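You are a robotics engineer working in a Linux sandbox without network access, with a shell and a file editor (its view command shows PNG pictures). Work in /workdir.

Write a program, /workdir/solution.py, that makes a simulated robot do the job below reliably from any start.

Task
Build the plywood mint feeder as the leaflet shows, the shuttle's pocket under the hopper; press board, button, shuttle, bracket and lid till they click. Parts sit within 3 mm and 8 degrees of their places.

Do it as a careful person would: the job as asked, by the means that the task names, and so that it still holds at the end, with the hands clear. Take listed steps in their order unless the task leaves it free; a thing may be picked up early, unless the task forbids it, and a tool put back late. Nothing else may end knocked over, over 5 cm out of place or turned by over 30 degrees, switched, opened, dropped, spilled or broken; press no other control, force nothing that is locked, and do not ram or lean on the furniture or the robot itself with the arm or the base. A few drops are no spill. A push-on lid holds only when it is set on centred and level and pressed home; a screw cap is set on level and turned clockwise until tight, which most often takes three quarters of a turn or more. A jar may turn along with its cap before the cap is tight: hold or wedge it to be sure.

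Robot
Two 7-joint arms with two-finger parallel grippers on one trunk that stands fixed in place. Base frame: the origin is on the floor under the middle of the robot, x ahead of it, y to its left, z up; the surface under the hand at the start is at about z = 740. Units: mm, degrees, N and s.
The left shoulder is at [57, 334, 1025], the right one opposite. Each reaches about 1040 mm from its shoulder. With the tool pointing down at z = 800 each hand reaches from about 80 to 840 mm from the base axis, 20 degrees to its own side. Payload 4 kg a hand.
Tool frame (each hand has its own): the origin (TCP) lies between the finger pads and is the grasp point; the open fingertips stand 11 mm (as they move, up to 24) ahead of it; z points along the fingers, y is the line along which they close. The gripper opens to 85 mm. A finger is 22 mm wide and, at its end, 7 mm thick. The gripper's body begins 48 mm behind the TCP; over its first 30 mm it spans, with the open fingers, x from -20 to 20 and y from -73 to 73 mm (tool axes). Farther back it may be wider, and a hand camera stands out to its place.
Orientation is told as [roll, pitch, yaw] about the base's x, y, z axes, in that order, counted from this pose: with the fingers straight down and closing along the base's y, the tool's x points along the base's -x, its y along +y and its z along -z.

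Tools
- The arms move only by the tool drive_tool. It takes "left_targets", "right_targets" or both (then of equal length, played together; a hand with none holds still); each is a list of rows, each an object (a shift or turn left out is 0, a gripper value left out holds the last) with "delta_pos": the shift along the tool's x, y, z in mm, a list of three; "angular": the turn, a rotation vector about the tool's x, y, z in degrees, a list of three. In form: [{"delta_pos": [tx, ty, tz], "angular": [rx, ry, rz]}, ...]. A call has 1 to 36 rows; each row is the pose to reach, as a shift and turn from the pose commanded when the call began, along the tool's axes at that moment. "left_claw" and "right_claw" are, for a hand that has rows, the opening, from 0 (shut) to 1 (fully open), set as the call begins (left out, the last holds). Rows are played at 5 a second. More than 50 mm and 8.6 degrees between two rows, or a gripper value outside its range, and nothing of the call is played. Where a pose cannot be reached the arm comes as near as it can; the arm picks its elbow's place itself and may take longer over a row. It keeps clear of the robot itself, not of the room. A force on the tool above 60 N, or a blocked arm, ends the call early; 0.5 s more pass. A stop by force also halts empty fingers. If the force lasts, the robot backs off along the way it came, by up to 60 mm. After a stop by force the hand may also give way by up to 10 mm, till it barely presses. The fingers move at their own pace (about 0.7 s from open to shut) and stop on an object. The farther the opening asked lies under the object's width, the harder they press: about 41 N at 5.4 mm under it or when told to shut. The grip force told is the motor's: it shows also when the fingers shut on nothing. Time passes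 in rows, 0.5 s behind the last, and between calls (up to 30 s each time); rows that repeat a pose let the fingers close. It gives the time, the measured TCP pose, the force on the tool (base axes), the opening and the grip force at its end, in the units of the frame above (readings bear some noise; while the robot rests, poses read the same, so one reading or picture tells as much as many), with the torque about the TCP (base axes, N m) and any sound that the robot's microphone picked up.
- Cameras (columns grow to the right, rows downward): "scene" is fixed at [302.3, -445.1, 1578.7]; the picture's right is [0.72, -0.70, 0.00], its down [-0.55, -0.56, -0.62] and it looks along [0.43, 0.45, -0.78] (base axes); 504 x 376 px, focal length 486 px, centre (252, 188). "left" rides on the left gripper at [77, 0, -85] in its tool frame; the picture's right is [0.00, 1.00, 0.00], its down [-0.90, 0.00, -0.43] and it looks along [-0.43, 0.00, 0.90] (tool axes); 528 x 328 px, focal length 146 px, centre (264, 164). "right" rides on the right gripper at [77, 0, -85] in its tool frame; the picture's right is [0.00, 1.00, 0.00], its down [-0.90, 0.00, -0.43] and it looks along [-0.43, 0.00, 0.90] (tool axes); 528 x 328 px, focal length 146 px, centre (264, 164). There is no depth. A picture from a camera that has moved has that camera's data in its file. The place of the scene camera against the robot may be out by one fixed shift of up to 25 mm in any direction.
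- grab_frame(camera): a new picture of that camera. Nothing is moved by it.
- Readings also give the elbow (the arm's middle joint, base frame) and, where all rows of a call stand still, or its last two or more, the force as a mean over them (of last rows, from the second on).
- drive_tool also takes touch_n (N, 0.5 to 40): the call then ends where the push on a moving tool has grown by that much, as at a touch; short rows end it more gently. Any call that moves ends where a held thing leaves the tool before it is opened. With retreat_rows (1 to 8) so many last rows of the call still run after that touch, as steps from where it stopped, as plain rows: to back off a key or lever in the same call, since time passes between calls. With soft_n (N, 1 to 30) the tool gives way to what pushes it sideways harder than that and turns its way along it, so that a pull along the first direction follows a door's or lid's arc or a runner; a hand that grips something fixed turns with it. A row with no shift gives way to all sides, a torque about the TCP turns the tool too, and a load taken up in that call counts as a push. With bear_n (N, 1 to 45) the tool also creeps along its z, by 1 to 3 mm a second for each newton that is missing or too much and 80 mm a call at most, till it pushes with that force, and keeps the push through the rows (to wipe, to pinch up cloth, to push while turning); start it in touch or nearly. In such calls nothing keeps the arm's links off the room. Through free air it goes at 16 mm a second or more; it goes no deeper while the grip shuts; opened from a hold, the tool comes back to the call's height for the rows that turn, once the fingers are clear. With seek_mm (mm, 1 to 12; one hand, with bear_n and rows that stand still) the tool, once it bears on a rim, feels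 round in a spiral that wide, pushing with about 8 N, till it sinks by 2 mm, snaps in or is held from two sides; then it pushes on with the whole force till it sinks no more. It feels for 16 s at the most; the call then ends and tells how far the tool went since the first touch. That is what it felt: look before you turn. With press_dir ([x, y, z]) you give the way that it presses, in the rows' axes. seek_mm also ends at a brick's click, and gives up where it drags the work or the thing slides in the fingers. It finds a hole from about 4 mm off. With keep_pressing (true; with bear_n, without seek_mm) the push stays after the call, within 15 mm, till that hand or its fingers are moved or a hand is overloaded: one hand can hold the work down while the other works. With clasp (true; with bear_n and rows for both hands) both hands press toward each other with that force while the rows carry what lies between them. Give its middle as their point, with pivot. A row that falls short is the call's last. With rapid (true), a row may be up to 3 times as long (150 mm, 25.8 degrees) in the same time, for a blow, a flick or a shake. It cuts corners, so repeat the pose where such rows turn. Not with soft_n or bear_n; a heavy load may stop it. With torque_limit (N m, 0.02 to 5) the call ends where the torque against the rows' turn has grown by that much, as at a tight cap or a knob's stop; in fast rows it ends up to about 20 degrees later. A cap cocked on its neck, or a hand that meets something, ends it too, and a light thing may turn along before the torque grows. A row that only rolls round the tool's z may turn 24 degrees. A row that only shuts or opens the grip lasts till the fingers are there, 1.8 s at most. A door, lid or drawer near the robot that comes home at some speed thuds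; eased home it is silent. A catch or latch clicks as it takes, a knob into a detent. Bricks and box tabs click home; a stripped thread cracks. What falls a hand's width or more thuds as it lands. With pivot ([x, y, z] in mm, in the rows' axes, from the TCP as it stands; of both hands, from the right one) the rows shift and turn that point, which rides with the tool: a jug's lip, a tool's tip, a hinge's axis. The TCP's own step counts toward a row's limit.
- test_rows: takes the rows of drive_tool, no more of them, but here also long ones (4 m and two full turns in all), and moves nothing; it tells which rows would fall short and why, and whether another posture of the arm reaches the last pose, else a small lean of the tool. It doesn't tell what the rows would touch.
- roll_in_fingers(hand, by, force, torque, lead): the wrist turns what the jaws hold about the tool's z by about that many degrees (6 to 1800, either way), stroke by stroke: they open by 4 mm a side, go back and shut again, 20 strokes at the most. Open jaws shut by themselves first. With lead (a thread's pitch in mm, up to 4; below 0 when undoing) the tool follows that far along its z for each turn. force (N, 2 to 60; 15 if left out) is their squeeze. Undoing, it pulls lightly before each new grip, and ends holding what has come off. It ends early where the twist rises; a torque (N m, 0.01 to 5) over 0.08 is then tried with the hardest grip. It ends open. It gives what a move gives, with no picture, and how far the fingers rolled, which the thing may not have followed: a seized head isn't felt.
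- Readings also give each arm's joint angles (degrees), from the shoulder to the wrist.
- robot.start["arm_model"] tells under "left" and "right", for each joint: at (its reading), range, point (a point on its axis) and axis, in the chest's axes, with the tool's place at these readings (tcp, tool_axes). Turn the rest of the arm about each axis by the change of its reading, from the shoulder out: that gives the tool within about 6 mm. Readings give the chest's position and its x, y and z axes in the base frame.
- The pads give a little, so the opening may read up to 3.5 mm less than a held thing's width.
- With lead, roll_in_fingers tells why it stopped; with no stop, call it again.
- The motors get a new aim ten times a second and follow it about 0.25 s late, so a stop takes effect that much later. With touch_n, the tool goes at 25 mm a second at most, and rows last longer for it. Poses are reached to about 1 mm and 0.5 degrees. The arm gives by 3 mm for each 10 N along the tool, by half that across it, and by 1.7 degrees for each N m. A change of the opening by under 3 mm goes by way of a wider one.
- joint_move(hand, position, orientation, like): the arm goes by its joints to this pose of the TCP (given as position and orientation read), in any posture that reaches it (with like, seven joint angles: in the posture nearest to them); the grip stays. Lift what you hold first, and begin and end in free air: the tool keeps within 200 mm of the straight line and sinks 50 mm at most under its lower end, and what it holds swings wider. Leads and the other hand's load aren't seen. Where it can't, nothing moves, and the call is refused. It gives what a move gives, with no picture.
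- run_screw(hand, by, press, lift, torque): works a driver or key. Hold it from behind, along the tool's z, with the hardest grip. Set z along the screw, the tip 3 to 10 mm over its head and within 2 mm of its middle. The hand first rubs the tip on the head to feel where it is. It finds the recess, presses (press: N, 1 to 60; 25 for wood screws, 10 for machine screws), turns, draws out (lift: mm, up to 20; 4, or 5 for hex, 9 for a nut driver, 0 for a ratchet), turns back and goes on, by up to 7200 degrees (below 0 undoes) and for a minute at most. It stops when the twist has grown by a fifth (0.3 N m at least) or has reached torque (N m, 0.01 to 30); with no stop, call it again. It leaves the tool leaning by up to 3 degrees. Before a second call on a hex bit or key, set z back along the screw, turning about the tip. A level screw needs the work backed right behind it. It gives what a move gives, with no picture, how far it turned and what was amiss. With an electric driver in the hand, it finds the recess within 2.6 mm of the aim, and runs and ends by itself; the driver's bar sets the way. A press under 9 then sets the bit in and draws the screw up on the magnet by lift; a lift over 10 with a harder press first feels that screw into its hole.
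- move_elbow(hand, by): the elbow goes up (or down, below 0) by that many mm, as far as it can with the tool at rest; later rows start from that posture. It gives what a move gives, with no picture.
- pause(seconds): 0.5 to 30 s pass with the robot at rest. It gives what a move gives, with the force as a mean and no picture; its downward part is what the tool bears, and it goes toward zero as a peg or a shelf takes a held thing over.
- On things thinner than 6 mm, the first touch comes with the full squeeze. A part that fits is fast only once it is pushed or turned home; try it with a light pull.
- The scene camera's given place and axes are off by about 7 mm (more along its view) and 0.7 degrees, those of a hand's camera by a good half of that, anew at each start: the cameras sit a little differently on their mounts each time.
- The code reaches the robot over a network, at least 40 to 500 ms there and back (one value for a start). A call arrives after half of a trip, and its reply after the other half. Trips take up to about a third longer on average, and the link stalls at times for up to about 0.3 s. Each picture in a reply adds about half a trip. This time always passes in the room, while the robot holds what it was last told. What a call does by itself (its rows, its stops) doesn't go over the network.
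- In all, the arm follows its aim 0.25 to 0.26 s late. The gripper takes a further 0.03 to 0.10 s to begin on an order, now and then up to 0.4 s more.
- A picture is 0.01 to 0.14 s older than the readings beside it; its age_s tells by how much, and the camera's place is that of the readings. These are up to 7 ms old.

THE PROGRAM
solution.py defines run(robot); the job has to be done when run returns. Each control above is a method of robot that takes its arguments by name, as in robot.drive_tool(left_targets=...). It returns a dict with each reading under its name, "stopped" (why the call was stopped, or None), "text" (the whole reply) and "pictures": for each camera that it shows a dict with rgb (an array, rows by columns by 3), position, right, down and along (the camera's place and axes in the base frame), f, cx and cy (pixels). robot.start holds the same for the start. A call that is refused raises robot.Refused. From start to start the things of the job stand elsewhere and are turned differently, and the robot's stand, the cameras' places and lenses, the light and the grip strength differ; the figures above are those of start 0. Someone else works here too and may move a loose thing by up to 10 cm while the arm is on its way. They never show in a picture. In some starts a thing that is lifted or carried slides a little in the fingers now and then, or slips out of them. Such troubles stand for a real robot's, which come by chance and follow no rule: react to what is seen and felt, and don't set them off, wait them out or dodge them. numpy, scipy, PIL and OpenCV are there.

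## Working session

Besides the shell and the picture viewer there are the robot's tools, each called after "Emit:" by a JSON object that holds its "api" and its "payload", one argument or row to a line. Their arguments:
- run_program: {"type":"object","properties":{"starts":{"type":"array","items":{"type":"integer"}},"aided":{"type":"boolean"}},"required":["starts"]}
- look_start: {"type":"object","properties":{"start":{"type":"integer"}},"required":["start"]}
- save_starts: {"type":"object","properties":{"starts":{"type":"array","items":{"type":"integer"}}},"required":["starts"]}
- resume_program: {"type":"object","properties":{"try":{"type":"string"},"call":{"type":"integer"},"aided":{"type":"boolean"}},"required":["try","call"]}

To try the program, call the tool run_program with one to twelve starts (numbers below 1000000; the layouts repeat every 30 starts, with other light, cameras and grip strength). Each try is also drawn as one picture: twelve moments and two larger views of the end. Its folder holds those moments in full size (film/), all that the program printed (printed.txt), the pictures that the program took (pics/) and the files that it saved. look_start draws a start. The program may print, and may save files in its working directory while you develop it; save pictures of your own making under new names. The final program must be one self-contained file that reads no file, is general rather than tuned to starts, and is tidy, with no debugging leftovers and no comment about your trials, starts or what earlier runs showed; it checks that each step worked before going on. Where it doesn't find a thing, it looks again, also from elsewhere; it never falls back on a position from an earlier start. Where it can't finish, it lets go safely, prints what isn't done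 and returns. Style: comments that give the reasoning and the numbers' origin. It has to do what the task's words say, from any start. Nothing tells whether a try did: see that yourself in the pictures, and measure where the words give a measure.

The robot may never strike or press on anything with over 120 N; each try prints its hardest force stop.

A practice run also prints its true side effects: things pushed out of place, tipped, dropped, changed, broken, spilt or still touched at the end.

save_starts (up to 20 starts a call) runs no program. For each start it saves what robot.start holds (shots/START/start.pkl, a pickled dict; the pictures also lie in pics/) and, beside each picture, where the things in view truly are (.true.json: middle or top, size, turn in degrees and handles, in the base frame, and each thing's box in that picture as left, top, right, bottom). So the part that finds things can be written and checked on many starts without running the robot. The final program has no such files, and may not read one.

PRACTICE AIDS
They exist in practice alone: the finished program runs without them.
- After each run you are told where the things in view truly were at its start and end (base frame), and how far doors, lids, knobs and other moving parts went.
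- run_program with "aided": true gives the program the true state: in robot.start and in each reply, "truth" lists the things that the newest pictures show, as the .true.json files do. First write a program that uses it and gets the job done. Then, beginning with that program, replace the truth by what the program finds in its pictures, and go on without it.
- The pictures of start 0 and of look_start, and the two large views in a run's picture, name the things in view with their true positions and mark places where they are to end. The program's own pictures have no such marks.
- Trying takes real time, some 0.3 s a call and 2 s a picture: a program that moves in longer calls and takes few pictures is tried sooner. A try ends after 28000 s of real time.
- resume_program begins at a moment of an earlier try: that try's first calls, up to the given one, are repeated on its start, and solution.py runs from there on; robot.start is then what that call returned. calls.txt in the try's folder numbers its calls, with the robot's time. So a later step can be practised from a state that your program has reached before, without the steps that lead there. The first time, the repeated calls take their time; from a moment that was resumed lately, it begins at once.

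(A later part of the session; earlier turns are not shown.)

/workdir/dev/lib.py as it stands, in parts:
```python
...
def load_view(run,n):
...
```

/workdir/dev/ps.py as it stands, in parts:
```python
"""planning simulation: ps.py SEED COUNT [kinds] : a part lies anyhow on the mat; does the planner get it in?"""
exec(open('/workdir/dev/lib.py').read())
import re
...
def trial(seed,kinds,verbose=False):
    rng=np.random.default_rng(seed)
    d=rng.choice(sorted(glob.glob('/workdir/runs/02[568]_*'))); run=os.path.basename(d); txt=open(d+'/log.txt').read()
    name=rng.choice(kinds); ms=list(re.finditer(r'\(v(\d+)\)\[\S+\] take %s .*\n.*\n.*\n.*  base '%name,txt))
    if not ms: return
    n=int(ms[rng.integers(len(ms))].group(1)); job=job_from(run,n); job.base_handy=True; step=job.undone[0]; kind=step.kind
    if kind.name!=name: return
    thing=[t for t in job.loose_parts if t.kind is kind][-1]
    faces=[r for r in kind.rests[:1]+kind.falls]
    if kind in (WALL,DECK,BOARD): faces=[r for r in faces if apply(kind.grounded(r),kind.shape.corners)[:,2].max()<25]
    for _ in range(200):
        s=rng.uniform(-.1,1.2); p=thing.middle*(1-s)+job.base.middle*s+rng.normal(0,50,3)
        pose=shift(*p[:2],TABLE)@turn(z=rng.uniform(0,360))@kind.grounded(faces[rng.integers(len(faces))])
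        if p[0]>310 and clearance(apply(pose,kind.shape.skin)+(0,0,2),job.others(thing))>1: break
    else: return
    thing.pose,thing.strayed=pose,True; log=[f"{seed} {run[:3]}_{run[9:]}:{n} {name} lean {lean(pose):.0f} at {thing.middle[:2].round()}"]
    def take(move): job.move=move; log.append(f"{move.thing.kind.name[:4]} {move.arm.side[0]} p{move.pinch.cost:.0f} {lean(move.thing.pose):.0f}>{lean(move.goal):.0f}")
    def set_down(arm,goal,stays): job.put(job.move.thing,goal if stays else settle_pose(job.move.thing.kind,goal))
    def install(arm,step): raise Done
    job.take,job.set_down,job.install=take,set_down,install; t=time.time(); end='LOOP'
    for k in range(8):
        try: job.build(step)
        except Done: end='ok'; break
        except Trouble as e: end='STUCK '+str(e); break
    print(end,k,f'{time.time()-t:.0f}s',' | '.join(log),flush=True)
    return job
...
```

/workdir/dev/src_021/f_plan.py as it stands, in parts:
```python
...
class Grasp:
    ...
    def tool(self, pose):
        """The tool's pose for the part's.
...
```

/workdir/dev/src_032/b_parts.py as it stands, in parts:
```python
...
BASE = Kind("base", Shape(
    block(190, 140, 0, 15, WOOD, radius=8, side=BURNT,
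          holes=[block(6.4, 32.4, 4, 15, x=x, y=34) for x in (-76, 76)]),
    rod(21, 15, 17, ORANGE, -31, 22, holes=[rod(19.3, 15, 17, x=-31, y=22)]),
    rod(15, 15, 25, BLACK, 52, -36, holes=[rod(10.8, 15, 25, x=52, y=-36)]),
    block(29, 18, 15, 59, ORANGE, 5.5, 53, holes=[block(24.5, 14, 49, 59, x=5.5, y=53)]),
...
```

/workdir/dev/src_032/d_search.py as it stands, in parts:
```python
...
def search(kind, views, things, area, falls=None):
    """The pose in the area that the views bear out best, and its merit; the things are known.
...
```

View /tmp/a.png

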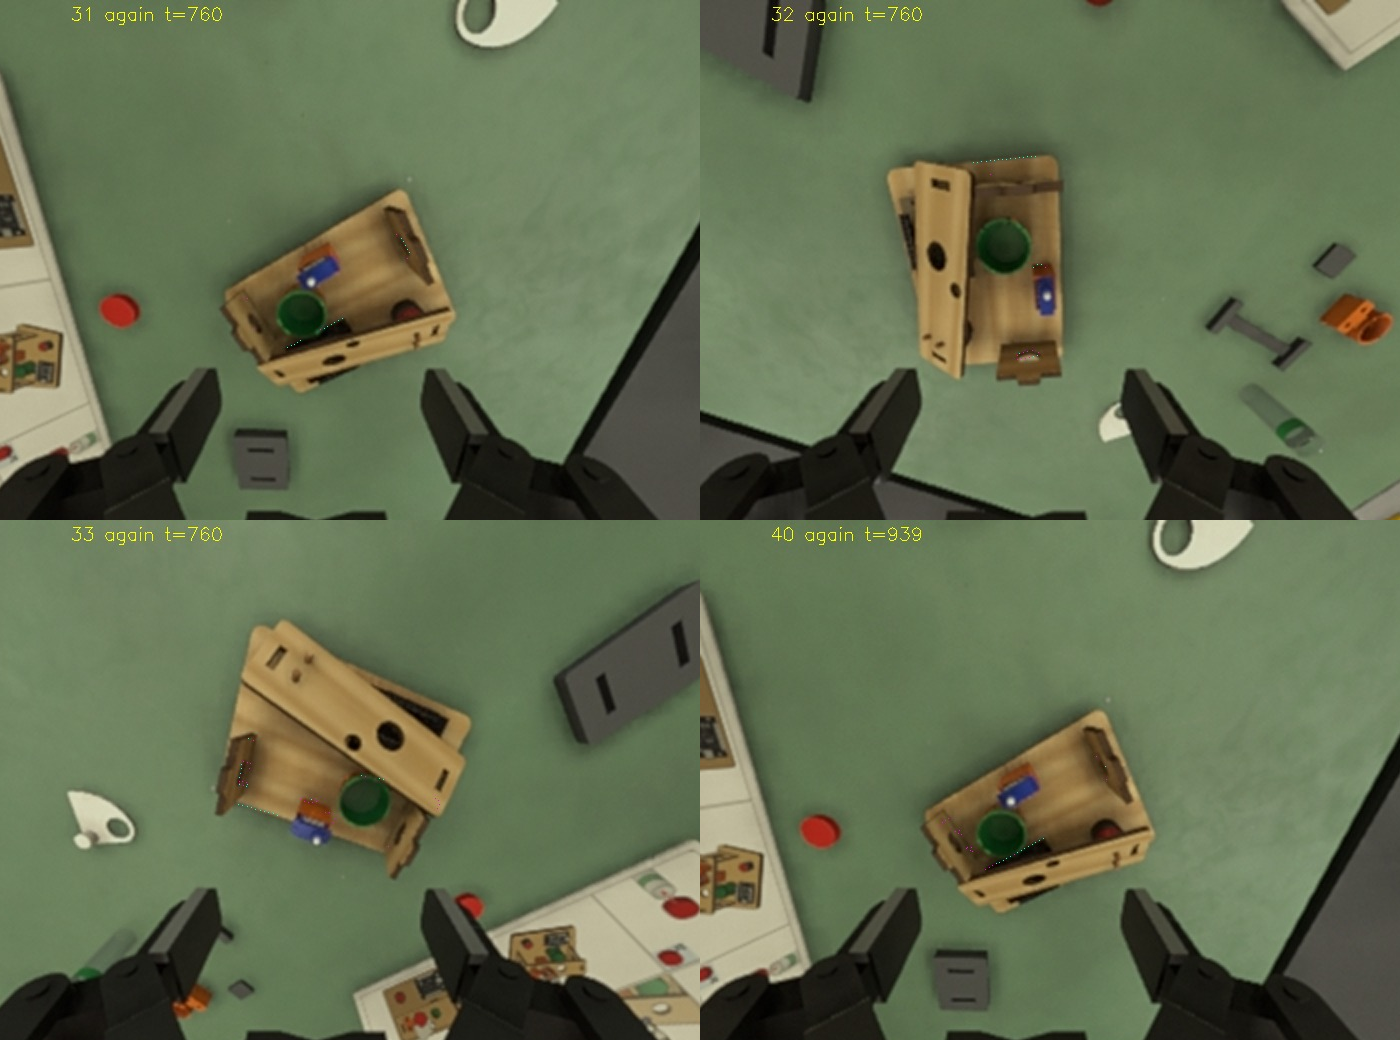

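```bash
cd /workdir && sed -n '/^def flat_on/,/^def [a-z_]*(.*:$/p' src/d_search.py | head -60; grep -n "^def " src/d_search.py src/c_vision.py; sed -n '/^def fallen_merit/,/^def seeds/p' src/d_search.py | head -70; cat dev/lib.py | head -60
```

```text
def flat_on(base, kind, things):
    """The poses, 12 mm and 15 degrees apart, at which a thing has room to lie on the base's plate."""
    flat = kind.grounded(kind.rests[0])
    poses = (base.pose @ shift(x, y, BASE.shape.solids[0].corners[:, 2].max()) @ turn(z=yaw) @ flat
             for x, y, yaw in itertools.product(range(-60, 61, 12), range(-36, 37, 12), range(0, 360, 15)))
    return [pose for pose in poses if clearance(apply(pose, kind.shape.skin[::4]), things) > -3]


def bottom_of(kind, pose):
src/d_search.py:12:def cell_of(points):
src/d_search.py:38:def worth_of(option):
src/d_search.py:43:def bodies(things):
src/d_search.py:48:def height_of(shape, pose_bytes):
src/d_search.py:55:def height_map(things):
src/d_search.py:62:def colour_map(material, views, masks, heights):
src/d_search.py:73:def mat_area(views):
src/d_search.py:84:def best_views(views, masks, point, radius, count):
src/d_search.py:129:def doubt_of(kind, pose, place, loose=False):
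src/d_search.py:137:def merit(kind, pose, views, things):
src/d_search.py:144:def buried_share(points, things):
src/d_search.py:155:def coverage(shape, pose, colour, views, others):
src/d_search.py:170:def fallen_merit(kind, pose, views, things):
src/d_search.py:183:def refit(kind, pose, views, things, loose, doubt=4, rating=merit):
src/d_search.py:190:def flipped(kind, pose, axis):
src/d_search.py:196:def lid_is_other_way_up(pose, view):
src/d_search.py:207:def find_leaflet(views, area):
src/d_search.py:226:def seeds(kind, views, masks, area, ground, fallen):
src/d_search.py:238:def guesses_at(kind, rest, foot, views, masks):
src/d_search.py:255:def search(kind, views, things, area, falls=None):
src/d_search.py:285:def shake(kind, best, views, things):
src/d_search.py:310:def search_fallen(kind, views, things, area, likely):
src/d_search.py:336:def search_base(views, things, area, likely, built):
src/d_search.py:353:def levelled(pose):
src/d_search.py:357:def is_raised(pose):
src/d_search.py:362:def flat_on(base, kind, things):
src/d_search.py:370:def bottom_of(kind, pose):
src/d_search.py:374:def on_mat(kind, pose):
src/c_vision.py:38:def colour_features(rgb):
src/c_vision.py:44:def material_shares(rgb):
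src/c_vision.py:66:def picture_pose(picture):
src/c_vision.py:220:def edge_equations(view, shape, pose, others, reach, frame):
src/c_vision.py:234:def centred(shape, pose):
src/c_vision.py:239:def nudged(pose, change, frame):
src/c_vision.py:243:def fit(shape, pose, views, doubt, others=(), reaches=(6, 4, 3, 2, 2), frame=None):
src/c_vision.py:260:def calibrate(things, doubts, views, reaches):
src/c_vision.py:282:def pixels_round(view, shape, pose, margin):
src/c_vision.py:292:def match(shape, pose, views, others=()):
def fallen_merit(kind, pose, views, things):
    """The merit of a pose that may be anywhere, when all else is known.

    One that is sunk into other things or hidden by them has few edges to prove, so it must also account
    for its colour and be neither buried nor afloat.
    """
    points = apply(pose, kind.shape.skin)
    buried = max(buried_share(points, things), buried_share(apply(pose, kind.filling[::11]), things))
    afloat = max(0, (points[:, 2] - height_map(things)[cell_of(points)]).min() - 4)
    explained = coverage(kind.shape, pose, kind.colour, views, bodies(things))
    return merit(kind, pose, views, things) * min(1, explained + 0.1) / (1 + 8 * buried + afloat / 10)


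def refit(kind, pose, views, things, loose, doubt=4, rating=merit):
    """The pose near this one that the views bear out best, and its merit."""
    pose = fit(kind.shape, pose, views, doubt_of(kind, pose, doubt, loose), bodies(things),
               [max(2, share * doubt) for share in (2, 1.5, 1, 0.7, 0, 0)])
    return pose, rating(kind, pose, views, things)


def flipped(kind, pose, axis):
    """The pose after a half turn about the thing's own x, y or z axis. The tube is known by its band."""
    middle = kind.shape.solids[1].centre if kind is TUBE else kind.shape.centre
    return pose @ shift(*middle) @ turn(*180 * np.eye(3)[axis]) @ shift(*-middle)


def lid_is_other_way_up(pose, view):
    """The lid's outline is the same upside down. Its top is evenly red, with the darkest spots at
    over 0.7 of the brightest; on its hollow side the inner wall brings that under 0.5. From less than
    35 degrees over its face, that can't be told."""
    sight = unit(apply(inv(pose), view.pose[:3, 3]) - LID.shape.centre)[2]
    spots = np.concatenate([circle(radius) for radius in (5, 9, 12.5)])
    spots = apply(pose, np.c_[spots, np.full(len(spots), LID.shape.high[2] * (sight > 0))])
    dark, bright = np.percentile(view.sample(view.rgb[..., 0], view.project(spots)[None]), [8, 85])
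    return abs(sight) > 0.57 and (dark < 0.6 * bright) == (sight > 0)


def find_leaflet(views, area):
    """The leaflet is the largest pale patch on the mat, and its foot is that patch's long near edge."""
    pale = (colour_map(WHITE, views, [view.unclaimed([]) for view in views], TABLE) > 0.3) & area
    labels, count = ndimage.label(ndimage.binary_opening(ndimage.binary_closing(pale, iterations=2)))
    sizes = np.bincount(labels.ravel())[1:]
    if not count or sizes.max() * CELL ** 2 < 100 ** 2:
        return None
    cells = np.c_[MAP_X.ravel(), MAP_Y.ravel(), np.zeros(MAP_X.size)][labels.ravel() == 1 + sizes.argmax()]
    options = []
    for yaw in range(-150, -29, 2):
        across, back, _ = apply(turn(z=-yaw), cells).T
        front = np.percentile(back, 0.5)
        foot = across[back < front + 20]
        middle = np.percentile(foot, [2, 98]).mean()
        options.append((len(foot), turn(z=yaw) @ shift(middle, front - LEAFLET.shape.low[1], TABLE)))
    pose = max(options, key=lambda option: option[0])[1]
    return fit(LEAFLET.shape, pose, views, (10, 10, 0, 0, 0, 3), reaches=(8, 5, 3))


def seeds(kind, views, masks, area, ground, fallen):
import pickle,json,time,os,sys,glob
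def _src(parts):
    s=''.join(open(f'/workdir/src/{p}.py').read() for p in parts)
    return s
exec(_src(sorted(os.path.basename(f)[:-3] for f in glob.glob('/workdir/src/?_*.py'))))
np.set_printoptions(precision=2,suppress=True,linewidth=200)
def load(run):
    lens={'left':Lens(),'right':Lens()}; out=[]
    for l in pickle.load(open(f'/workdir/runs/{run}/log.pkl','rb')):
        if l['cam']=='scene' or l['tag'].startswith('hand'): continue
        T=np.eye(4); T[:3,3],T[:3,:3]=l['pose']
        v=View(l['pic'],lens[l['cam']],T,l['open']); v.tag=l['tag']; v.side=l['cam']; v.truth=l['truth']; v.raw=l['pic']['rgb']; out.append(v)
    return out
def draw(v,scene,s=2,centre=None,half=60,tag=''):
    im=cv2.resize(np.clip(v.rgb[:,:,::-1],0,255).astype('u1'),None,fx=s,fy=s,interpolation=cv2.INTER_CUBIC).copy()
    for i,(sh,T) in enumerate(scene):
        P,a,off,cl=v.edges(sh,T,scene[:i]+scene[i+1:],2)
        for p,o,c in zip(v.project(P),off,cl): cv2.circle(im,tuple(((p+.5)*s).astype(int)),0,(255,255,0) if c*np.exp(-o*o)>.4 else (255,0,255),-1)
    if centre is not None:
        c=(np.clip(v.project(np.array(centre)),0,v.size)*s).astype(int); b=int(half*s); im=cv2.copyMakeBorder(im,b,b,b,b,0)[c[1]:c[1]+2*b,c[0]:c[0]+2*b]
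    im=np.ascontiguousarray(im); cv2.putText(im,tag or getattr(v,'tag',''),(3,12),0,0.45,(0,255,255),1)
    return im
def grid(ims,n):
    ims=list(ims)
    while len(ims)%n: ims.append(ims[0]*0)
    return np.vstack([np.hstack(ims[i:i+n]) for i in range(0,len(ims),n)])
NAMES={'feeder base':BASE,'micro servo':SERVO,'catch cup':CUP,'feeder wall':WALL,'feeder deck':DECK,'hopper tube':TUBE,'feeder controller board':BOARD,'feed button':BUTTON,'mint shuttle':SHUTTLE,'hopper bracket':BRACKET,'hopper lid':LID,'feeder leaflet':LEAFLET}
def truth_pose(t,sign=-1):
    k=NAMES[t['name']]
    return shift(*t['centre'])@turn(z=t['yaw'])@turn(y=sign*t['tilt'])@shift(*-k.shape.centre)
KINDS={k.name:k for k in(LEAFLET,BASE,DECK,WALL,RACK,BOARD,STAND,CUP,TUBE,SHUTTLE,BRACKET,BUTTON,LID,SERVO,PAD)}
def load_view(run,n):
    d=pickle.load(open(glob.glob(f'/workdir/runs/{run}/v{n:03d}_*.pkl')[0],'rb'))
    v=View.__new__(View); v.lens=Lens(); v.lens.area=AREA; v.lens.error=d['error']; v.tool=d['tool']; v.stated=d['stated']; v.blinds=[s.corners for s in hand_shape(int(np.clip(d['opening'],0,85))).solids]
    v.focal,v.middle=d['focal'],d['middle']; v.rgb=np.float32(d['rgb']); v.size=np.array(v.rgb.shape[1::-1]); v.claims={}
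    v.things=[]
    for name,pose,seat in d['things']:
        t=Thing(KINDS[name]); t.pose,t.seat,t.lost=pose,seat,False; v.things.append(t)
    v.truth=d['truth']; v.poses=d['poses']; v.tag=f'{run}:{n}'; v.d=d
    return v
def dummy_arms(s=0):
    class R: pass
    r=R(); r.start=pickle.load(open(f'/workdir/shots/{s}/start.pkl','rb')); return [Arm(r,s,collections.Counter()) for s in ('left','right')]
AREA=(MAP_X>285)&(MAP_X<1010)&(np.abs(MAP_Y)<600)
def last_view(run): return int(sorted(glob.glob(f'/workdir/runs/{run}/v*.pkl'))[-1].split('/v')[-1][:3])
def top_map(things,path='/tmp/a.png',extra=()):
    h=height_map(things); im=cv2.applyColorMap(np.uint8(np.clip((h-TABLE)*2+(h>TABLE+.5)*60,0,255)),cv2.COLORMAP_TURBO)[::-1,::-1]
    im=cv2.resize(im,None,fx=2,fy=2,interpolation=0)
    for t in things: cv2.putText(im,t.kind.name[:7],(int((760-t.middle[1])/2),int((1160-t.middle[0])/2)),0,.35,(255,255,255),1)
    return im
def job_from(run,n):
    """a Job with the beliefs of a saved view, and no robot"""
    v=load_view(run,n)
    class R: pass
    r=R(); r.start=pickle.load(open('/workdir/shots/0/start.pkl','rb')); job=Job(r); job.area=AREA
    for a in job.arms: a.pose=a.parking
    for name,pose,seat in v.d['things']:
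        t=next(t for t in job.kit if t.kind.name==name and t.lost); t.pose,t.seat,t.lost=pose,seat,False
        if seat is not None: min((s for s in job.steps if s.kind is t.kind),key=lambda s:gap(s.seat,seat)[0]).part=t
    return job
```

```bash
cd /workdir && sed -n '/^class View/,/^def calibrate/p' src/c_vision.py | head -190; sed -n '/^class Kind/,/^class Thing/p' src/b_parts.py
```

```text
class View:
    """One picture of a hand's camera, in colours that are evened out by those of the mat."""

    def __init__(self, picture, lens, tool, opening, load=()):
        """`load` has the corners of a held thing that is only in the way, in the tool's frame."""
        self.lens, self.tool, self.stated = lens, tool, picture_pose(picture)
        self.blinds = [solid.corners for solid in hand_shape(round(np.clip(opening, 0, 85))).solids] + list(load)
        self.focal, self.middle = picture["f"], np.array([picture["cx"], picture["cy"]]) - 0.5
        rgb = np.asarray(picture["rgb"], np.float32)
        self.size = np.array(rgb.shape[1::-1])
        self.rgb = rgb * np.float32(TYPICAL[MAT] / self.mat_colour(rgb))
        self.claims = {}

    def mat_colour(self, rgb):
        """The first picture is taken from high up, where the mat fills the middle of the view."""
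        rows, columns = rgb.shape[:2]
        if self.lens.mat is None:
            middle = rgb[rows // 5:rows // 2, columns // 4:-columns // 4]
            self.lens.mat = np.median(middle.reshape(-1, 3), 0)
        sample = rgb[::4, ::4].reshape(-1, 3)
        off = np.abs(colour_features(sample) - colour_features(self.lens.mat))
        mat = sample[(off < (0.07, 0.1, 0.5)).all(1)]
        return np.median(mat, 0) if len(mat) > len(sample) // 20 else self.lens.mat

    @property
    def pose(self):
        return self.stated @ self.lens.error

    def project(self, points):
        """Pixels; what lies behind the camera comes out far outside the picture."""
        local = apply(inv(self.pose), points)
        pixels = local[..., :2] / np.maximum(local[..., 2:], 1) * self.focal + self.middle
        return np.where(local[..., 2:] > 1, pixels, -1e4)

    def rays(self, pixels):
        local = np.c_[(pixels - self.middle) / self.focal, np.ones(len(pixels))]
        return unit(local) @ self.pose[:3, :3].T

    def cast(self, scene, pixels):
        return cast(scene, self.pose[:3, 3], self.rays(pixels))

    def scale(self, point):
        """Pixels for each mm at that point."""
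        return self.focal / max(apply(inv(self.pose), point)[2], 20)

    def sample(self, image, pixels):
        pixels = np.float32(pixels)
        return cv2.remap(image, pixels[..., 0], pixels[..., 1], cv2.INTER_LINEAR)

    def render(self, scene):
        """Material and list index of what each pixel should show, in blocks of 2 x 2 pixels."""
        grid = np.stack(np.meshgrid(*[np.arange(0.5, n, 2) for n in self.size]), -1)
        _, _, material, owner = self.cast(scene, grid.reshape(-1, 2))
        return [cv2.resize(np.int16(image).reshape(grid.shape[:2]), tuple(self.size),
                           interpolation=cv2.INTER_NEAREST) for image in (material, owner)]

    def clear(self):
        """1 where the camera's own hand is not in the way. The links are only roughly known."""
        mask = np.ones(self.size[::-1], np.uint8)
        for index, corners in enumerate(self.blinds):
            pixels = self.project(apply(self.tool, corners))
            if pixels.min() > -1e4:
                outline = cv2.convexHull(np.int32(np.round(pixels)))
                cv2.fillConvexPoly(mask, outline, 0)
                cv2.polylines(mask, [outline], True, 0, 3 if index < 4 else 9)
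        mask[:4] = mask[-4:] = mask[:, :4] = mask[:, -4:] = 0
        return mask

    def shows(self, points):
        pixels = np.clip(np.round(self.project(points)), 0, self.size - 1).astype(int)
        return self.clear[pixels[..., 1], pixels[..., 0]] > 0

    def shares(self):
        return material_shares(self.rgb)

    def unclaimed(self, things):
        """1 where the picture shows something else than the hand and these things."""
        mask = self.clear.copy()
        for thing in things:
            key = (thing.kind.name, thing.pose.tobytes())
            if key not in self.claims:
                material, owner = self.render([thing.body])
                agrees = np.take_along_axis(self.shares, material[None], 0)[0] > 0.4
                claim = (owner == 0) & (agrees | (thing.kind is LEAFLET))  # it pictures every part
                self.claims[key] = cv2.dilate(np.uint8(claim), np.ones((3, 3), np.uint8)) > 0
            mask[self.claims[key]] = 0
        return np.float32(mask)

    def expected_edges(self, shape, pose, others, spacing):
        """Points along the shape's edges that should show, each with the direction across the edge
        in the picture and the step in colour that is expected there."""
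        edges, eye = shape.edges, apply(inv(pose), self.pose[:3, 3])
        facing = np.einsum("ij,ikj->ki", eye - edges[:, :2].mean(1), edges[:, 2:]) > 0
        sharp = (edges[:, 2] * edges[:, 3]).sum(1) < SMOOTH
        ends = apply(pose, edges[(facing[0] != facing[1]) | (sharp & facing[0]), :2])
        ends = ends[apply(inv(self.pose), ends)[..., 2].min(1) > 5]
        along = np.diff(self.project(ends), axis=1)[:, 0]
        lengths = np.minimum(np.linalg.norm(along, axis=1), 600) + 1e-6
        marks = np.arange(spacing / 2, lengths.sum(), spacing)
        which = np.searchsorted(np.cumsum(lengths), marks)
        back = (np.cumsum(lengths)[which] - marks) / lengths[which]
        points = ends[which, 1] + back[:, None] * (ends[which, 0] - ends[which, 1])
        keep = self.shows(points)
        points, across = points[keep], unit(along[which][keep])[:, ::-1] * (-1, 1)
        # An edge counts if it is in front, and is the strongest within 1.5 pixels.
        beside = self.project(points) + np.array([-1.5, -0.2, 0.2, 1.5])[:, None, None] * across
        far, normal, material, owner = self.cast([(shape, pose), *others], beside.reshape(-1, 2))
        far, material, owner = far.reshape(4, -1), material.reshape(4, -1), owner.reshape(4, -1)
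        normal = normal.reshape(4, -1, 3)
        same = (material[1:] == material[:-1]) & ((normal[1:] * normal[:-1]).sum(2) > SMOOTH)
        steps = np.diff(TYPICAL[material] * (0.65 + 0.35 * np.clip(normal[..., 2:], 0, 1)), axis=0)
        size = np.linalg.norm(steps, axis=2) * ~same
        distance = np.linalg.norm(points - self.pose[:3, 3], axis=1)
        own = np.where(owner[1:3] == 0, far[1:3], np.inf).min(0)
        keep = (np.abs(own - distance) < 2.5 + distance / self.focal) & (far[1:3].min(0) > own - 2) \
            & (size[1] > 14) & (same[::2] | (size[::2] + 20 < 0.9 * size[1])).all(0)
        return points[keep], across[keep], steps[1, keep]

    def edges(self, shape, pose, others, reach):
        """The expected edge points with how far off, in pixels, and how clear each is in the picture."""
        spacing = np.clip(self.scale(apply(pose, shape.centre)) * shape.radius / 25, 1, 4)
        points, across, step = self.expected_edges(shape, pose, others, spacing)
        if not len(points):
            return points, across, np.zeros(0), np.zeros(0)
        places = np.arange(-reach - 1.5, reach + 1.51, 0.5)
        lines = self.project(points)[:, None] + places[:, None] * across[:, None]
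        along = across[:, None, ::-1] * (1, -1)
        profile = sum(self.sample(self.rgb, lines + side * along) for side in (-0.7, 0, 0.7)) / 3
        rise, places = profile[:, 4:] - profile[:, :-4], places[2:-2]
        size = np.linalg.norm(rise, axis=2)
        peak = (size[:, 1:-1] >= size[:, :-2]) & (size[:, 1:-1] > size[:, 2:])
        fitting = (rise * unit(step)[:, None]).sum(2)[:, 1:-1] > 0.3 * size[:, 1:-1]
        # A step much stronger than the expected one is no better a match for that.
        strength = np.minimum(size[:, 1:-1] / np.clip(0.4 * np.linalg.norm(step, axis=1), 16, 45)[:, None], 1.5)
        merit = peak * fitting * strength * np.exp(-0.8 * (places[1:-1] / reach) ** 2)
        rows, best = np.arange(len(points)), merit.argmax(1)
        before, at, after = (size[rows, best + k] for k in range(3))
        off = places[best + 1] + 0.25 * np.clip((before - after) / np.minimum(before - 2 * at + after, -1e-6), -1, 1)
        clarity = np.clip(1.5 * (peak * fitting * strength)[rows, best] - 0.3, 0, 1)
        return points, across, off, clarity


SMOOTH = 0.68  # faces that differ by under 47 degrees show no edge between them


def edge_equations(view, shape, pose, others, reach, frame):
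    """Least squares for one view. The unknowns are the shift and turn of the shape in that frame, and
    those of the camera on its mount."""
    points, across, off, clarity = view.edges(shape, pose, others, reach)
    local = apply(inv(view.pose), points)
    # How a pixel moves across its edge as the point moves in the camera's frame.
    rate = np.c_[across, -(across * local[:, :2]).sum(1) / local[:, 2]] * view.focal / local[:, 2:]
    moved, lever = rate @ view.pose[:3, :3].T @ frame[:3, :3], apply(inv(frame), points)
    slope = np.c_[moved, np.radians(np.cross(lever, moved)), -rate, -np.radians(np.cross(local, rate))]
    # Neighbouring points share their errors: a view is worth 60 points of 0.3 pixels at most.
    weight = clarity / (1 + (off / max(0.4, reach / 3)) ** 2) / 0.3 ** 2 * 60 / (60 + len(off))
    return slope.T @ (slope * weight[:, None]), slope.T @ (weight * off)


def centred(shape, pose):
    """The robot's axes, at the shape's centre."""
    return shift(*apply(pose, shape.centre))


def nudged(pose, change, frame):
    return frame @ twist(change) @ inv(frame) @ pose


def fit(shape, pose, views, doubt, others=(), reaches=(6, 4, 3, 2, 2), frame=None):
    """Moves the pose till the shape's edges lie on those in the views.

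    `doubt` is how far the given pose may be out, in shifts along and turns about the frame's axes.
    Each round looks for the edges within its reach, in pixels.
    """
    frame = centred(shape, pose) if frame is None else frame
    trust, change = np.maximum(doubt, 1e-3) ** -2.0, np.zeros(6)
    for reach in reaches:
        system, pull, now = np.diag(trust), -trust * change, nudged(pose, change, frame)
        for view in views:
            matrix, vector = edge_equations(view, shape, now, others, reach, frame @ shift(*change[:3]))
            system, pull = system + matrix[:6, :6], pull + vector[:6]
        change += np.linalg.solve(system, pull)
    return nudged(pose, change, frame)


def calibrate(things, doubts, views, reaches):
class Kind:
    """A sort of thing: its shape, the colour that it is found by and how it can be gripped.

    `folds` is 0 for a round thing, 2 for one that is the same after a half turn, else 1.
    """

    def __init__(self, name, shape, colour, folds=1, pinches=(), rests=()):
        self.name, self.shape, self.colour, self.folds = name, shape, colour, folds
        self.pinches = pinches
        self.rests = rests or [np.eye(4)]  # as it is laid out; first, as on the bare mat

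    def filling(self):
        """Points spread evenly through it."""
        steps = [np.linspace(a, b, 25) for a, b in zip(self.shape.low, self.shape.high)]
        cells = np.stack(np.meshgrid(*steps), -1).reshape(-1, 3)
        return cells[self.shape.depth_of(cells) < 0]

    def weight(self):
        """Where its weight is, roughly."""
        return self.filling.mean(0)

    def falls(self):
        """The other ways it can come to lie: on the faces of its hull that its weight is over."""
        shape, weight = self.shape, self.weight
        faces = ConvexHull(shape.corners).equations
        heights = -(faces[:, :3] @ weight + faces[:, 3])
        downs, poses = [-UP], []
        for face, height in sorted(zip(faces, heights), key=lambda pair: pair[1]):
            down = face[:3]
            turns = range(0, 360, 360 // self.folds if self.folds else 5)
            same = np.array([apply(turn(z=angle), down) for angle in turns])
            if (faces[:, :3] @ (weight + height * down) + faces[:, 3]).max() < 0.05 \
                    and (same @ np.array(downs).T).max() < math.cos(math.radians(20)):
                downs.append(down)
                poses.append(shift(z=-face[3]) @ swing(down, -UP))
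        return poses

    def leans(self):
        """Attitudes all round, some 30 degrees apart, for a thing that has fallen against another."""
        spins = range(0, 360 // self.folds if self.folds else 1, 45)
        return [self.grounded(turn(y=angle) @ turn(z=spin))
                for angle in (25, 50, 75, 105, 130, 155) for spin in spins]

    def grounded(self, pose):
        """That attitude, with the middle over the origin and the lowest point at z = 0."""
        lowest = apply(pose, self.shape.corners)[:, 2].min()
        return shift(*-apply(pose, self.shape.centre)[:2], -lowest) @ pose


X_LINE, Y_LINE = (1, 0, 0), (0, 1, 0)

BASE = Kind("base", Shape(
    block(190, 140, 0, 15, WOOD, radius=8, side=BURNT,
          holes=[block(6.4, 32.4, 4, 15, x=x, y=34) for x in (-76, 76)]),
    rod(21, 15, 17, ORANGE, -31, 22, holes=[rod(19.3, 15, 17, x=-31, y=22)]),
    rod(15, 15, 25, BLACK, 52, -36, holes=[rod(10.8, 15, 25, x=52, y=-36)]),
    block(29, 18, 15, 59, ORANGE, 5.5, 53, holes=[block(24.5, 14, 49, 59, x=5.5, y=53)]),
    *[rod(radius, z0, z1, BLACK, x, y) for x in (-69, -7) for y in (-20, -52)
      for radius, z0, z1 in ((3.5, 15, 19), (1.3, 19, 23))]),
    WOOD, pinches=[Pinch((5.5, 53, 42), Y_LINE, 18, 12), Pinch((5.5, 53, 42), X_LINE, 29, 12, FAIR)])

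BOARD = Kind("board", Shape(
    block(72, 54, 0, 1.6, BLACK,
          holes=[rod(2.1, 0, 1.6, x=x, y=y) for x in (-31, 31) for y in (-16, 16)]),
    block(15.4, 12, 1.6, 8.2, STEEL, -29.8, -1.6),
    *[block(46.6, 6, 1.6, 10, BLACK, y=y) for y in (-23.8, 23.8)]),
    BLACK, pinches=[Pinch((x, 0, 4), Y_LINE, 54, 4, FAIR if x else GOOD) for x in (0, -16, 16)])

BUTTON = Kind("button", Shape(
    rod(10, 0, 10, BLACK), rod(15.3, 10, 17.6, BLACK), rod(11.6, 17.6, 20.5, RED),
    Solid(circle(11.6), 20.5, 23, RED, upper=circle(5))),
    RED, 0, [Pinch((0, 0, 14), None, 30.6, 2.5)])

# The glossy rim is as pale as the mat, and the edge of the floor inside never shows.
CUP = Kind("cup", Shape(
    Solid(circle(18), 0, 24.5, GREEN, upper=circle(21.9),
          holes=[Solid(circle(1), 2, 24.5, upper=circle(20.6))]),
    rod(22.3, 24.5, 30, MAT, side=GREEN, holes=[rod(20.6, 24.5, 30)])),
    GREEN, 0, [Pinch((0, 0, 26), None, 44.7, 6, thin=True)])

SERVO = Kind("servo", Shape(
    block(22.5, 12, 0, 22, BLUE), block(32, 12, 16.2, 18.1, BLUE),
    rod(5, 22, 29.5, BLUE, -5.5), rod(2.3, 29.5, 34, WHITE, -5.5)),
    BLUE, pinches=[Pinch((0, 0, 17), Y_LINE, 12, 4.5), Pinch((0, 0, 17), X_LINE, 32, 4.5, FAIR)])

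WALL = Kind("wall", Shape(
    Solid(rectangle(58, 58, 0, 40), -3, 3, WOOD, side=BURNT, pose=ON_EDGE,
          holes=[rod(11, -3, 3, y=40, pose=ON_EDGE)]),
    Solid(outline_round(rectangle(20, 6, 0, 72), rectangle(15.5, 9, 0, 73.5)), -3, 3, WOOD,
          side=BURNT, pose=ON_EDGE),
    Solid(rectangle(32, 11, 0, 5.5), -3, 3, WOOD, side=BURNT, pose=ON_EDGE)),
    WOOD, 2, [Pinch((0, 0, 62), X_LINE, 6, 8), Pinch((0, 0, 54), Y_LINE, 58, 8, FAIR)],
    # It can't stand on its tab, but does in the rack, whose slots end 4 mm over the mat.
    rests=[shift(z=3) @ turn(y=90), shift(z=4)])

DECK = Kind("deck", Shape(
    block(176, 58, 0, 6, WOOD, radius=5, side=BURNT,
          holes=[block(6.6, 20.6, 0, 6, x=-76), block(6.6, 20.6, 0, 6, x=76),
                 rod(12.5, 0, 6, x=-22, y=-4), rod(7, 0, 6, y=19)]),
    *[rod(2.9, 6, 14, WOOD, 58, y, side=BURNT) for y in (5, -13)]),
    WOOD, pinches=[Pinch((x, 0, 3), Y_LINE, 58, 5, FAIR if x else GOOD) for x in (0, -20, 20, -45, 45)],
    # It may lie on its 12 mm stand, or hang off it with an end or with a long side.
    rests=[np.eye(4), shift(z=12), shift(z=9) @ turn(y=6), shift(z=9) @ turn(y=-6),
           shift(z=10) @ turn(x=19), shift(z=10) @ turn(x=-19)])

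SHUTTLE = Kind("shuttle", Shape(
    Solid(outline_round(arc(15.3, -148, -54, 9, 22, -23), arc(47.3, -46.3, 34.4, 14),
                        arc(7.8, 115, 210, 8)), 0, 4.8, WHITE, holes=[rod(11.7, 0, 4.8, x=22, y=-23)]),
    rod(7.4, 4.8, 17.6, WHITE)),
    WHITE, pinches=[Pinch((0, 0, 12), None, 15, 5.5)])

BRACKET = Kind("bracket", Shape(
    rod(17.5, 7, 21, ORANGE, holes=[rod(15.5, 8, 21), rod(11.7, 7, 8.01)]),
    block(16, 34, 0, 20, ORANGE, 36, radius=2, holes=[rod(3.2, 0, 20, x=36, y=y) for y in (-9, 9)]),
    block(14, 14, 7, 16, ORANGE, 22.5)),
    ORANGE, pinches=[Pinch((36, 0, 12), Y_LINE, 34, 5.5)],
    rests=[shift(z=-4.4) @ turn(y=-8.5), np.eye(4)])  # the ring's weight tips it off its block

TUBE = Kind("tube", Shape(rod(14, 0, 60, GLASS), rod(14, 60, 71.5, GREEN), rod(14, 71.5, 85, GLASS)),
            GREEN, 0, [Pinch((0, 0, z), None, 28, 12, cost, True) for z, cost in ((62, GOOD), (45, FAIR))])

LID = Kind("lid", Shape(rod(16.7, 0, 11.8, RED)), RED, 0, [Pinch((0, 0, 6), None, 33.5, 5, thin=True)])

# Things that are no part of the feeder, and stay where they are.
LEAFLET = Kind("leaflet", Shape(
    Solid(np.array([(-96.0, 0), (96, 0), (39, 265)]), -210, 210, WHITE, pose=ON_EDGE)), WHITE)
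RACK = Kind("rack", Shape(block(100, 68, 0, 15, GREY, radius=5)), GREY, 2)
STAND = Kind("deck stand", Shape(block(10, 38, 0, 12, GREY, -50), block(10, 38, 0, 12, GREY, 50),
                                 block(90, 12, 0, 4, GREY)), GREY, 2)
PAD = Kind("bracket pad", Shape(block(26, 26, 0, 6.5, GREY)), GREY, 2)


# ---------------------------------------------------------------------------
# The hand, in its tool frame: the data sheet's figures, the rest measured from the other camera
# ---------------------------------------------------------------------------

def tip_reach(opening):
    """How far the fingertips stand ahead of the TCP: 11 mm open and 24 shut, on a 57 mm link."""
    return math.sqrt(57.15 ** 2 - (opening / 2 - 5.5) ** 2) - 32.6


@functools.lru_cache(None)
def hand_shape(opening):
    """The hand at a whole number of mm of opening. The first four solids are the two fingers."""
    inner, tip = opening / 2, tip_reach(opening)
    knee = (inner + 31, tip - 46)
    outer = math.hypot(60, 0.45 * inner)  # the outer links' elbows spread from 60 to 63 mm
    fingers, links = [], []
    for side in (1, -1):
        def plate(half, *corners):
            return Solid(outline_round(np.array(corners) * (side, 1)), -half, half, HAND, pose=ON_EDGE)

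        fingers += [plate(11, (inner, tip), (inner + 7.5, tip), (inner + 7.5, tip - 38), (inner, tip - 38)),
                    plate(11, (inner + 7.5, tip - 6), (inner + 14, tip - 8), (inner + 14, tip - 38),
                          (inner + 7.5, tip - 38))]
        links += [plate(14, (inner, tip - 38), (inner + 16, tip - 38), knee, (inner + 31, tip - 58),
                        (inner + 2, tip - 52)),
                  plate(20, (inner + 2, tip - 46), (inner + 16, tip - 44), (22, -78), (6, -84)),
                  plate(13, knee, (inner + 35, tip - 54), (outer + 6, -92), (30, -100),
                        (inner + 18, tip - 54))]
    palm = np.array([(20.0, -48), (-20, -48), (-41, -78), (-38, -100), (38, -100), (41, -78)])
    return Shape(*fingers, *links, Solid(outline_round(palm), -21, 21, HAND, pose=ON_EDGE),
                 rod(39, -190, -98, HAND), block(28, 36, -128, -78, HAND, -44))


# These ride behind or round the camera, so they are in the way but never in its picture.
WRIST = Shape(block(66, 46, -128, -79, HAND, 69), block(50, 112, -192, -124, HAND, 61),
              rod(47, -340, -190, HAND))
```

```bash
cd /workdir && cat > dev/w1.py <<'EOF'
exec(open('/workdir/dev/lib.py').read())
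import re
cases=[]
for f in sorted(glob.glob('/workdir/runs/0[23]*/log.txt')):
    run=f.split('/')[-2]; L=open(f).read().split('\n'); last=None
    for i,l in enumerate(L):
        m=re.search(r'find again (deck|wall) ([\d.]+)',l)
        if not m or i+1>=len(L): continue
        vs=re.findall(r'\(v(\d+)\)',L[i+1])[:3]
        if len(vs)<3: continue
        try: v=load_view(run,int(vs[0]))
        except Exception as e: continue
        base=[t for t in v.things if t.kind is BASE]
        if not base or not v.truth: continue
        known=[t.middle for t in v.things if t.kind.name==m[1]]
        ts=[t for t in v.truth if t['name']=='feeder '+m[1] and all(np.linalg.norm(k-t['centre'])>12 for k in known)]
        ts=[t for t in ts if np.linalg.norm((t['centre']-base[0].middle)[:2])<125]
        if not ts: continue
        t=ts[0]; key=(m[1],tuple(np.round(np.array(t['centre'])/4)))
        if key==last: continue
        if np.linalg.norm((v.tool[:3,3]-t['centre'])[:2])>150: continue
        last=key; cases.append((run,[int(x) for x in vs],m[1],t,float(m[2])))
        print(run,vs,m[1],t['centre'],t['tilt'],m[2],l[l.find('<T'):][:40])
pickle.dump(cases,open('/workdir/dev/w1.pkl','wb'))
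EOF
OMP_NUM_THREADS=1 python3 dev/w1.py; grep -n "self.edges\|self.skin\|self.corners" src/a_geom.py
```

```text
022_start2 ['70', '71', '72'] deck [501.0, -29.0, 783.0] 21 0.47 <T [16.3 16.6 21.4] y1 t21/14>
023_start3 ['51', '52', '53'] wall [498.0, 71.0, 790.0] 15 0.79 <T [-0.2  0.3 -0.8] y-1 t15/15>
023_start4 ['44', '45', '46'] wall [631.0, 114.0, 779.0] 0 0.76 <T [ 0.1 -0.2 -0.9] y-1 t0/0>
023_start9 ['56', '57', '58'] wall [530.0, 76.0, 790.0] 15 0.83 <T [ 0.2  0.1 -0.2] y-0 t15/15>
023_start9 ['69', '70', '71'] wall [535.0, -75.0, 783.0] 0 0.85 <T [0.1 0.4 0. ] y-0 t0/0>
024_start10 ['32', '33', '34'] wall [477.0, 45.0, 760.0] 87 0.17 <T [-220.  -141.8  -23. ] y48 t87/9>
024_start10 ['75', '76', '77'] wall [552.0, -34.0, 783.0] 0 0.16 <T [116.3   4.5  14.9] y-27 t90/90>
024_start11 ['43', '44', '45'] wall [477.0, 39.0, 782.0] 71 0.66 <T [-0.6 -0.7  0.5] y0 t71/70>
024_start17 ['69', '70', '71'] wall [505.0, 46.0, 776.0] 74 0.71 <T [-0.   0.3  0.3] y-1 t74/74>
024_start19 ['67', '68', '69'] wall [537.0, -7.0, 802.0] 10 0.62 <T [ 0.7 -0.4  0.7] y-0 t10/8>
024_start19 ['80', '81', '82'] wall [403.0, 86.0, 769.0] 90 0.49 <T [-0.6 -0.3 -0.1] y1 t90/90>
024_start19 ['111', '112', '113'] deck [448.0, -16.0, 828.0] 6 0.88 <T [-0.1 -0.1 -0. ] y0 t6/6>
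024_start19 ['188', '189', '190'] deck [461.0, 25.0, 781.0] 15 0.10 <T [ 12.4  41.8 -37. ] y21 t15/3>
024_start19 ['206', '207', '208'] deck [452.0, -11.0, 812.0] 43 0.76 <T [-0.1 -0.   0.3] y-0 t43/43>
024_start19 ['213', '214', '215'] deck [495.0, 2.0, 783.0] 22 0.13 <T [ 46.4  18.7 -34.4] y23 t22/3>
024_start19 ['238', '239', '240'] deck [487.0, 15.0, 774.0] 4 0.00  
024_start19 ['252', '253', '254'] deck [452.0, -11.0, 812.0] 43 0.76 <T [ 0.2 -0.4  0.4] y0 t43/43>
024_start19 ['259', '260', '261'] deck [476.0, 19.0, 774.0] 4 0.31 <T [-13.7   4.3  -0.3] y-0 t4/3>
024_start19 ['291', '292', '293'] deck [425.0, 43.0, 772.0] 11 0.83 <T [ 0.3 -0.6  0.3] y0 t11/11>
024_start19 ['302', '303', '304'] deck [452.0, -11.0, 812.0] 44 0.74 <T [-0.4  0.1  0.9] y0 t44/43>
024_start19 ['309', '310', '311'] deck [463.0, 11.0, 783.0] 29 0.15 <T [ 15.   28.3 -33.3] y29 t29/4>
024_start19 ['331', '332', '333'] deck [474.0, 18.0, 791.0] 90 0.06 <T [17.8 70.  33.4] y31 t90/2>
024_start4 ['84', '85', '86'] wall [616.0, -50.0, 794.0] 0 0.60 <T [-0.6  0.3  1.7] y-1 t0/0>
024_start4 ['102', '103', '104'] deck [614.0, -1.0, 820.0] 0 0.84 <T [ 0.8 -0.4 -0. ] y-0 t0/1>
024_start6 ['60', '61', '62'] wall [497.0, 75.0, 783.0] 0 0.74 <T [-0.3 -0.5 -0.2] y0 t0/0>
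024_start6 ['68', '69', '70'] deck [421.0, 75.0, 820.0] 0 0.86 <T [-0.7 -0.8 -0.3] y-0 t0/0>
028_start65 ['37', '38', '39'] deck [454.0, -92.0, 755.0] 17 0.78 <T [ 0.1 -0.8 -0.6] y0 t17/17>
029_start92 ['87', '88', '89'] wall [574.0, 57.0, 783.0] 0 0.64 <T [-0.1  1.1  0.2] y0 t0/0>
029_start92 ['109', '110', '111'] deck [578.0, -16.0, 829.0] 0 0.89 <T [ 0.1  0.8 -0.7] y-0 t0/0>
030_start92 ['76', '77', '78'] wall [574.0, -80.0, 758.0] 90 0.92 <T [ 0.2  0.3 -0.5] y18 t90/90>
030_start92 ['96', '97', '98'] deck [513.0, -102.0, 769.0] 154 0.94 <T [0.1 0.2 0.3] y-0 t154/154>
030_start92 ['104', '105', '106'] deck [517.0, -103.0, 769.0] 160 0.91 <T [-0.1  0.1  0.5] y-1 t160/160>
039_start354 ['1', '2', '3'] deck [482.0, -35.0, 783.0] 5 0.81 <T [ 0.5 -0.1  0.9] y0 t5/5>
039_start354 ['16', '17', '18'] deck [451.0, -8.0, 761.0] 144 0.82 <T [ 0.1 -0.2 -0.7] y0 t144/145>
039_start354 ['23', '24', '25'] deck [435.0, 39.0, 747.0] 0 0.73 <T [-0.5  0.3 -0.4] y-0 t0/0>
039_start354 ['31', '32', '33'] deck [493.0, -29.0, 787.0] 35 0.20 <T [-34.3  55.7  12.9] y165 t35/169>
138:        self.corners = np.r_[low, high]
139:        self.centre = self.corners.mean(0)
140:        self.radius = np.linalg.norm(self.corners - self.centre, axis=1).max()
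143:        self.edges = np.concatenate([np.stack([low, low_next, sides, -top], 1),
150:            self.edges = np.r_[self.edges, edges]
185:        self.edges = np.concatenate([s.edges for s in solids])
186:        self.corners = np.concatenate([s.corners for s in solids])
187:        self.low, self.high = self.corners.min(0), self.corners.max(0)
189:        self.radius = np.linalg.norm(self.corners - self.centre, axis=1).max()
200:        points = [self.corners]
```

```bash
cd /workdir && md5sum solution.py dev/final_033.py && wc -l src/* && ls dev | head -80
```

```text
12961186bf74ae8a3f66471fa42ecd43  solution.py
12961186bf74ae8a3f66471fa42ecd43  dev/final_033.py
   242 src/a_geom.py
   216 src/b_parts.py
   305 src/c_vision.py
   378 src/d_search.py
   238 src/e_arm.py
   346 src/f_plan.py
   733 src/g_job.py
  2458 total
b1.py
br.py
br2.py
c1.py
c2.pkl
c2.py
c3.py
c4.py
cad.py
cupfit.py
e1.py
e2.py
e3.py
e4.py
e5.py
e6.py
edit.py
ev.py
fa.py
final_033.py
fit0.py
found_008_start2.pkl
found_009_start0.pkl
found_009_start1.pkl
found_009_start10.pkl
found_009_start13.pkl
found_009_start16.pkl
found_009_start19.pkl
found_009_start5.pkl
found_009_start9.pkl
g1.py
gr.py
gr2.py
l1.py
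l2.py
lib.py
lint.py
lt.py
m1.pkl
m1.py
m2.pkl
m2.py
mk.sh
p1.py
pol.py
ps.py
s1.py
s2.py
seated.py
sheet.py
sl2.py
slides.py
slips.py
src_015
src_016
src_021
src_022b
src_024
src_026
src_028
src_029
src_030
src_032
stats.py
tb.py
td.py
to.py
to2.py
to3.py
view.py
w1.pkl
w1.py
x1.py
x2.py
x3.py
x4.py
x5.py
xlib.py
z_debug.py
zoom.py
```

```bash
cd /workdir && diff -r dev/src_032 src
```

```text
diff -r dev/src_032/g_job.py src/g_job.py
66c66
<         self.silent = False  # a part has been pressed home without a click
---
>         self.unheard = 0  # clicks that pressing has failed to bring about
88a89,93
>     def strays(self):
>         """Loose parts that have come to lie on the feeder."""
>         return [thing for thing in self.loose_parts if self.on_feeder(thing)]
> 
>     @property
408c413
<         return clicking - self.sounds["snap"] + self.sounds["pop"]
---
>         return clicking - self.sounds["snap"] + self.sounds["pop"] - self.unheard
567,568c572
<         self.silent |= self.missing_clicks() > 0
<         self.sounds["snap"] += max(0, self.missing_clicks())  # all are pressed now, heard or not
---
>         self.unheard += self.missing_clicks()  # this also keeps a late click from counting for the next part
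596,598c600,601
<         strays = [thing for thing in self.loose_parts if self.on_feeder(thing)]
<         if strays:  # what has come to lie on the feeder goes first, from the top down
<             parts = [max(strays, key=lambda thing: thing.middle[2])]
---
>         if self.strays:  # they go first, from the top down
>             parts = [max(self.strays, key=lambda thing: thing.middle[2])]
618,619c621,622
<         gone = []
<         for step in (step for step in self.steps if step.part):
---
>         gone, covered = [], FAST if self.strays else ()  # these lie lowest, and get their turn once it is cleared
>         for step in (step for step in self.steps if step.part and step.kind not in covered):
677c680,681
<             self.press_home()
---
>             if not self.strays:  # else the fingers may not get at what has popped out
>                 self.press_home()
688a693
>                 self.unheard = min(self.unheard, 0)  # a last try for those
709c714
<         elif self.silent or self.missing_clicks() > 0:
---
>         elif self.missing_clicks() + self.unheard > 0:
```

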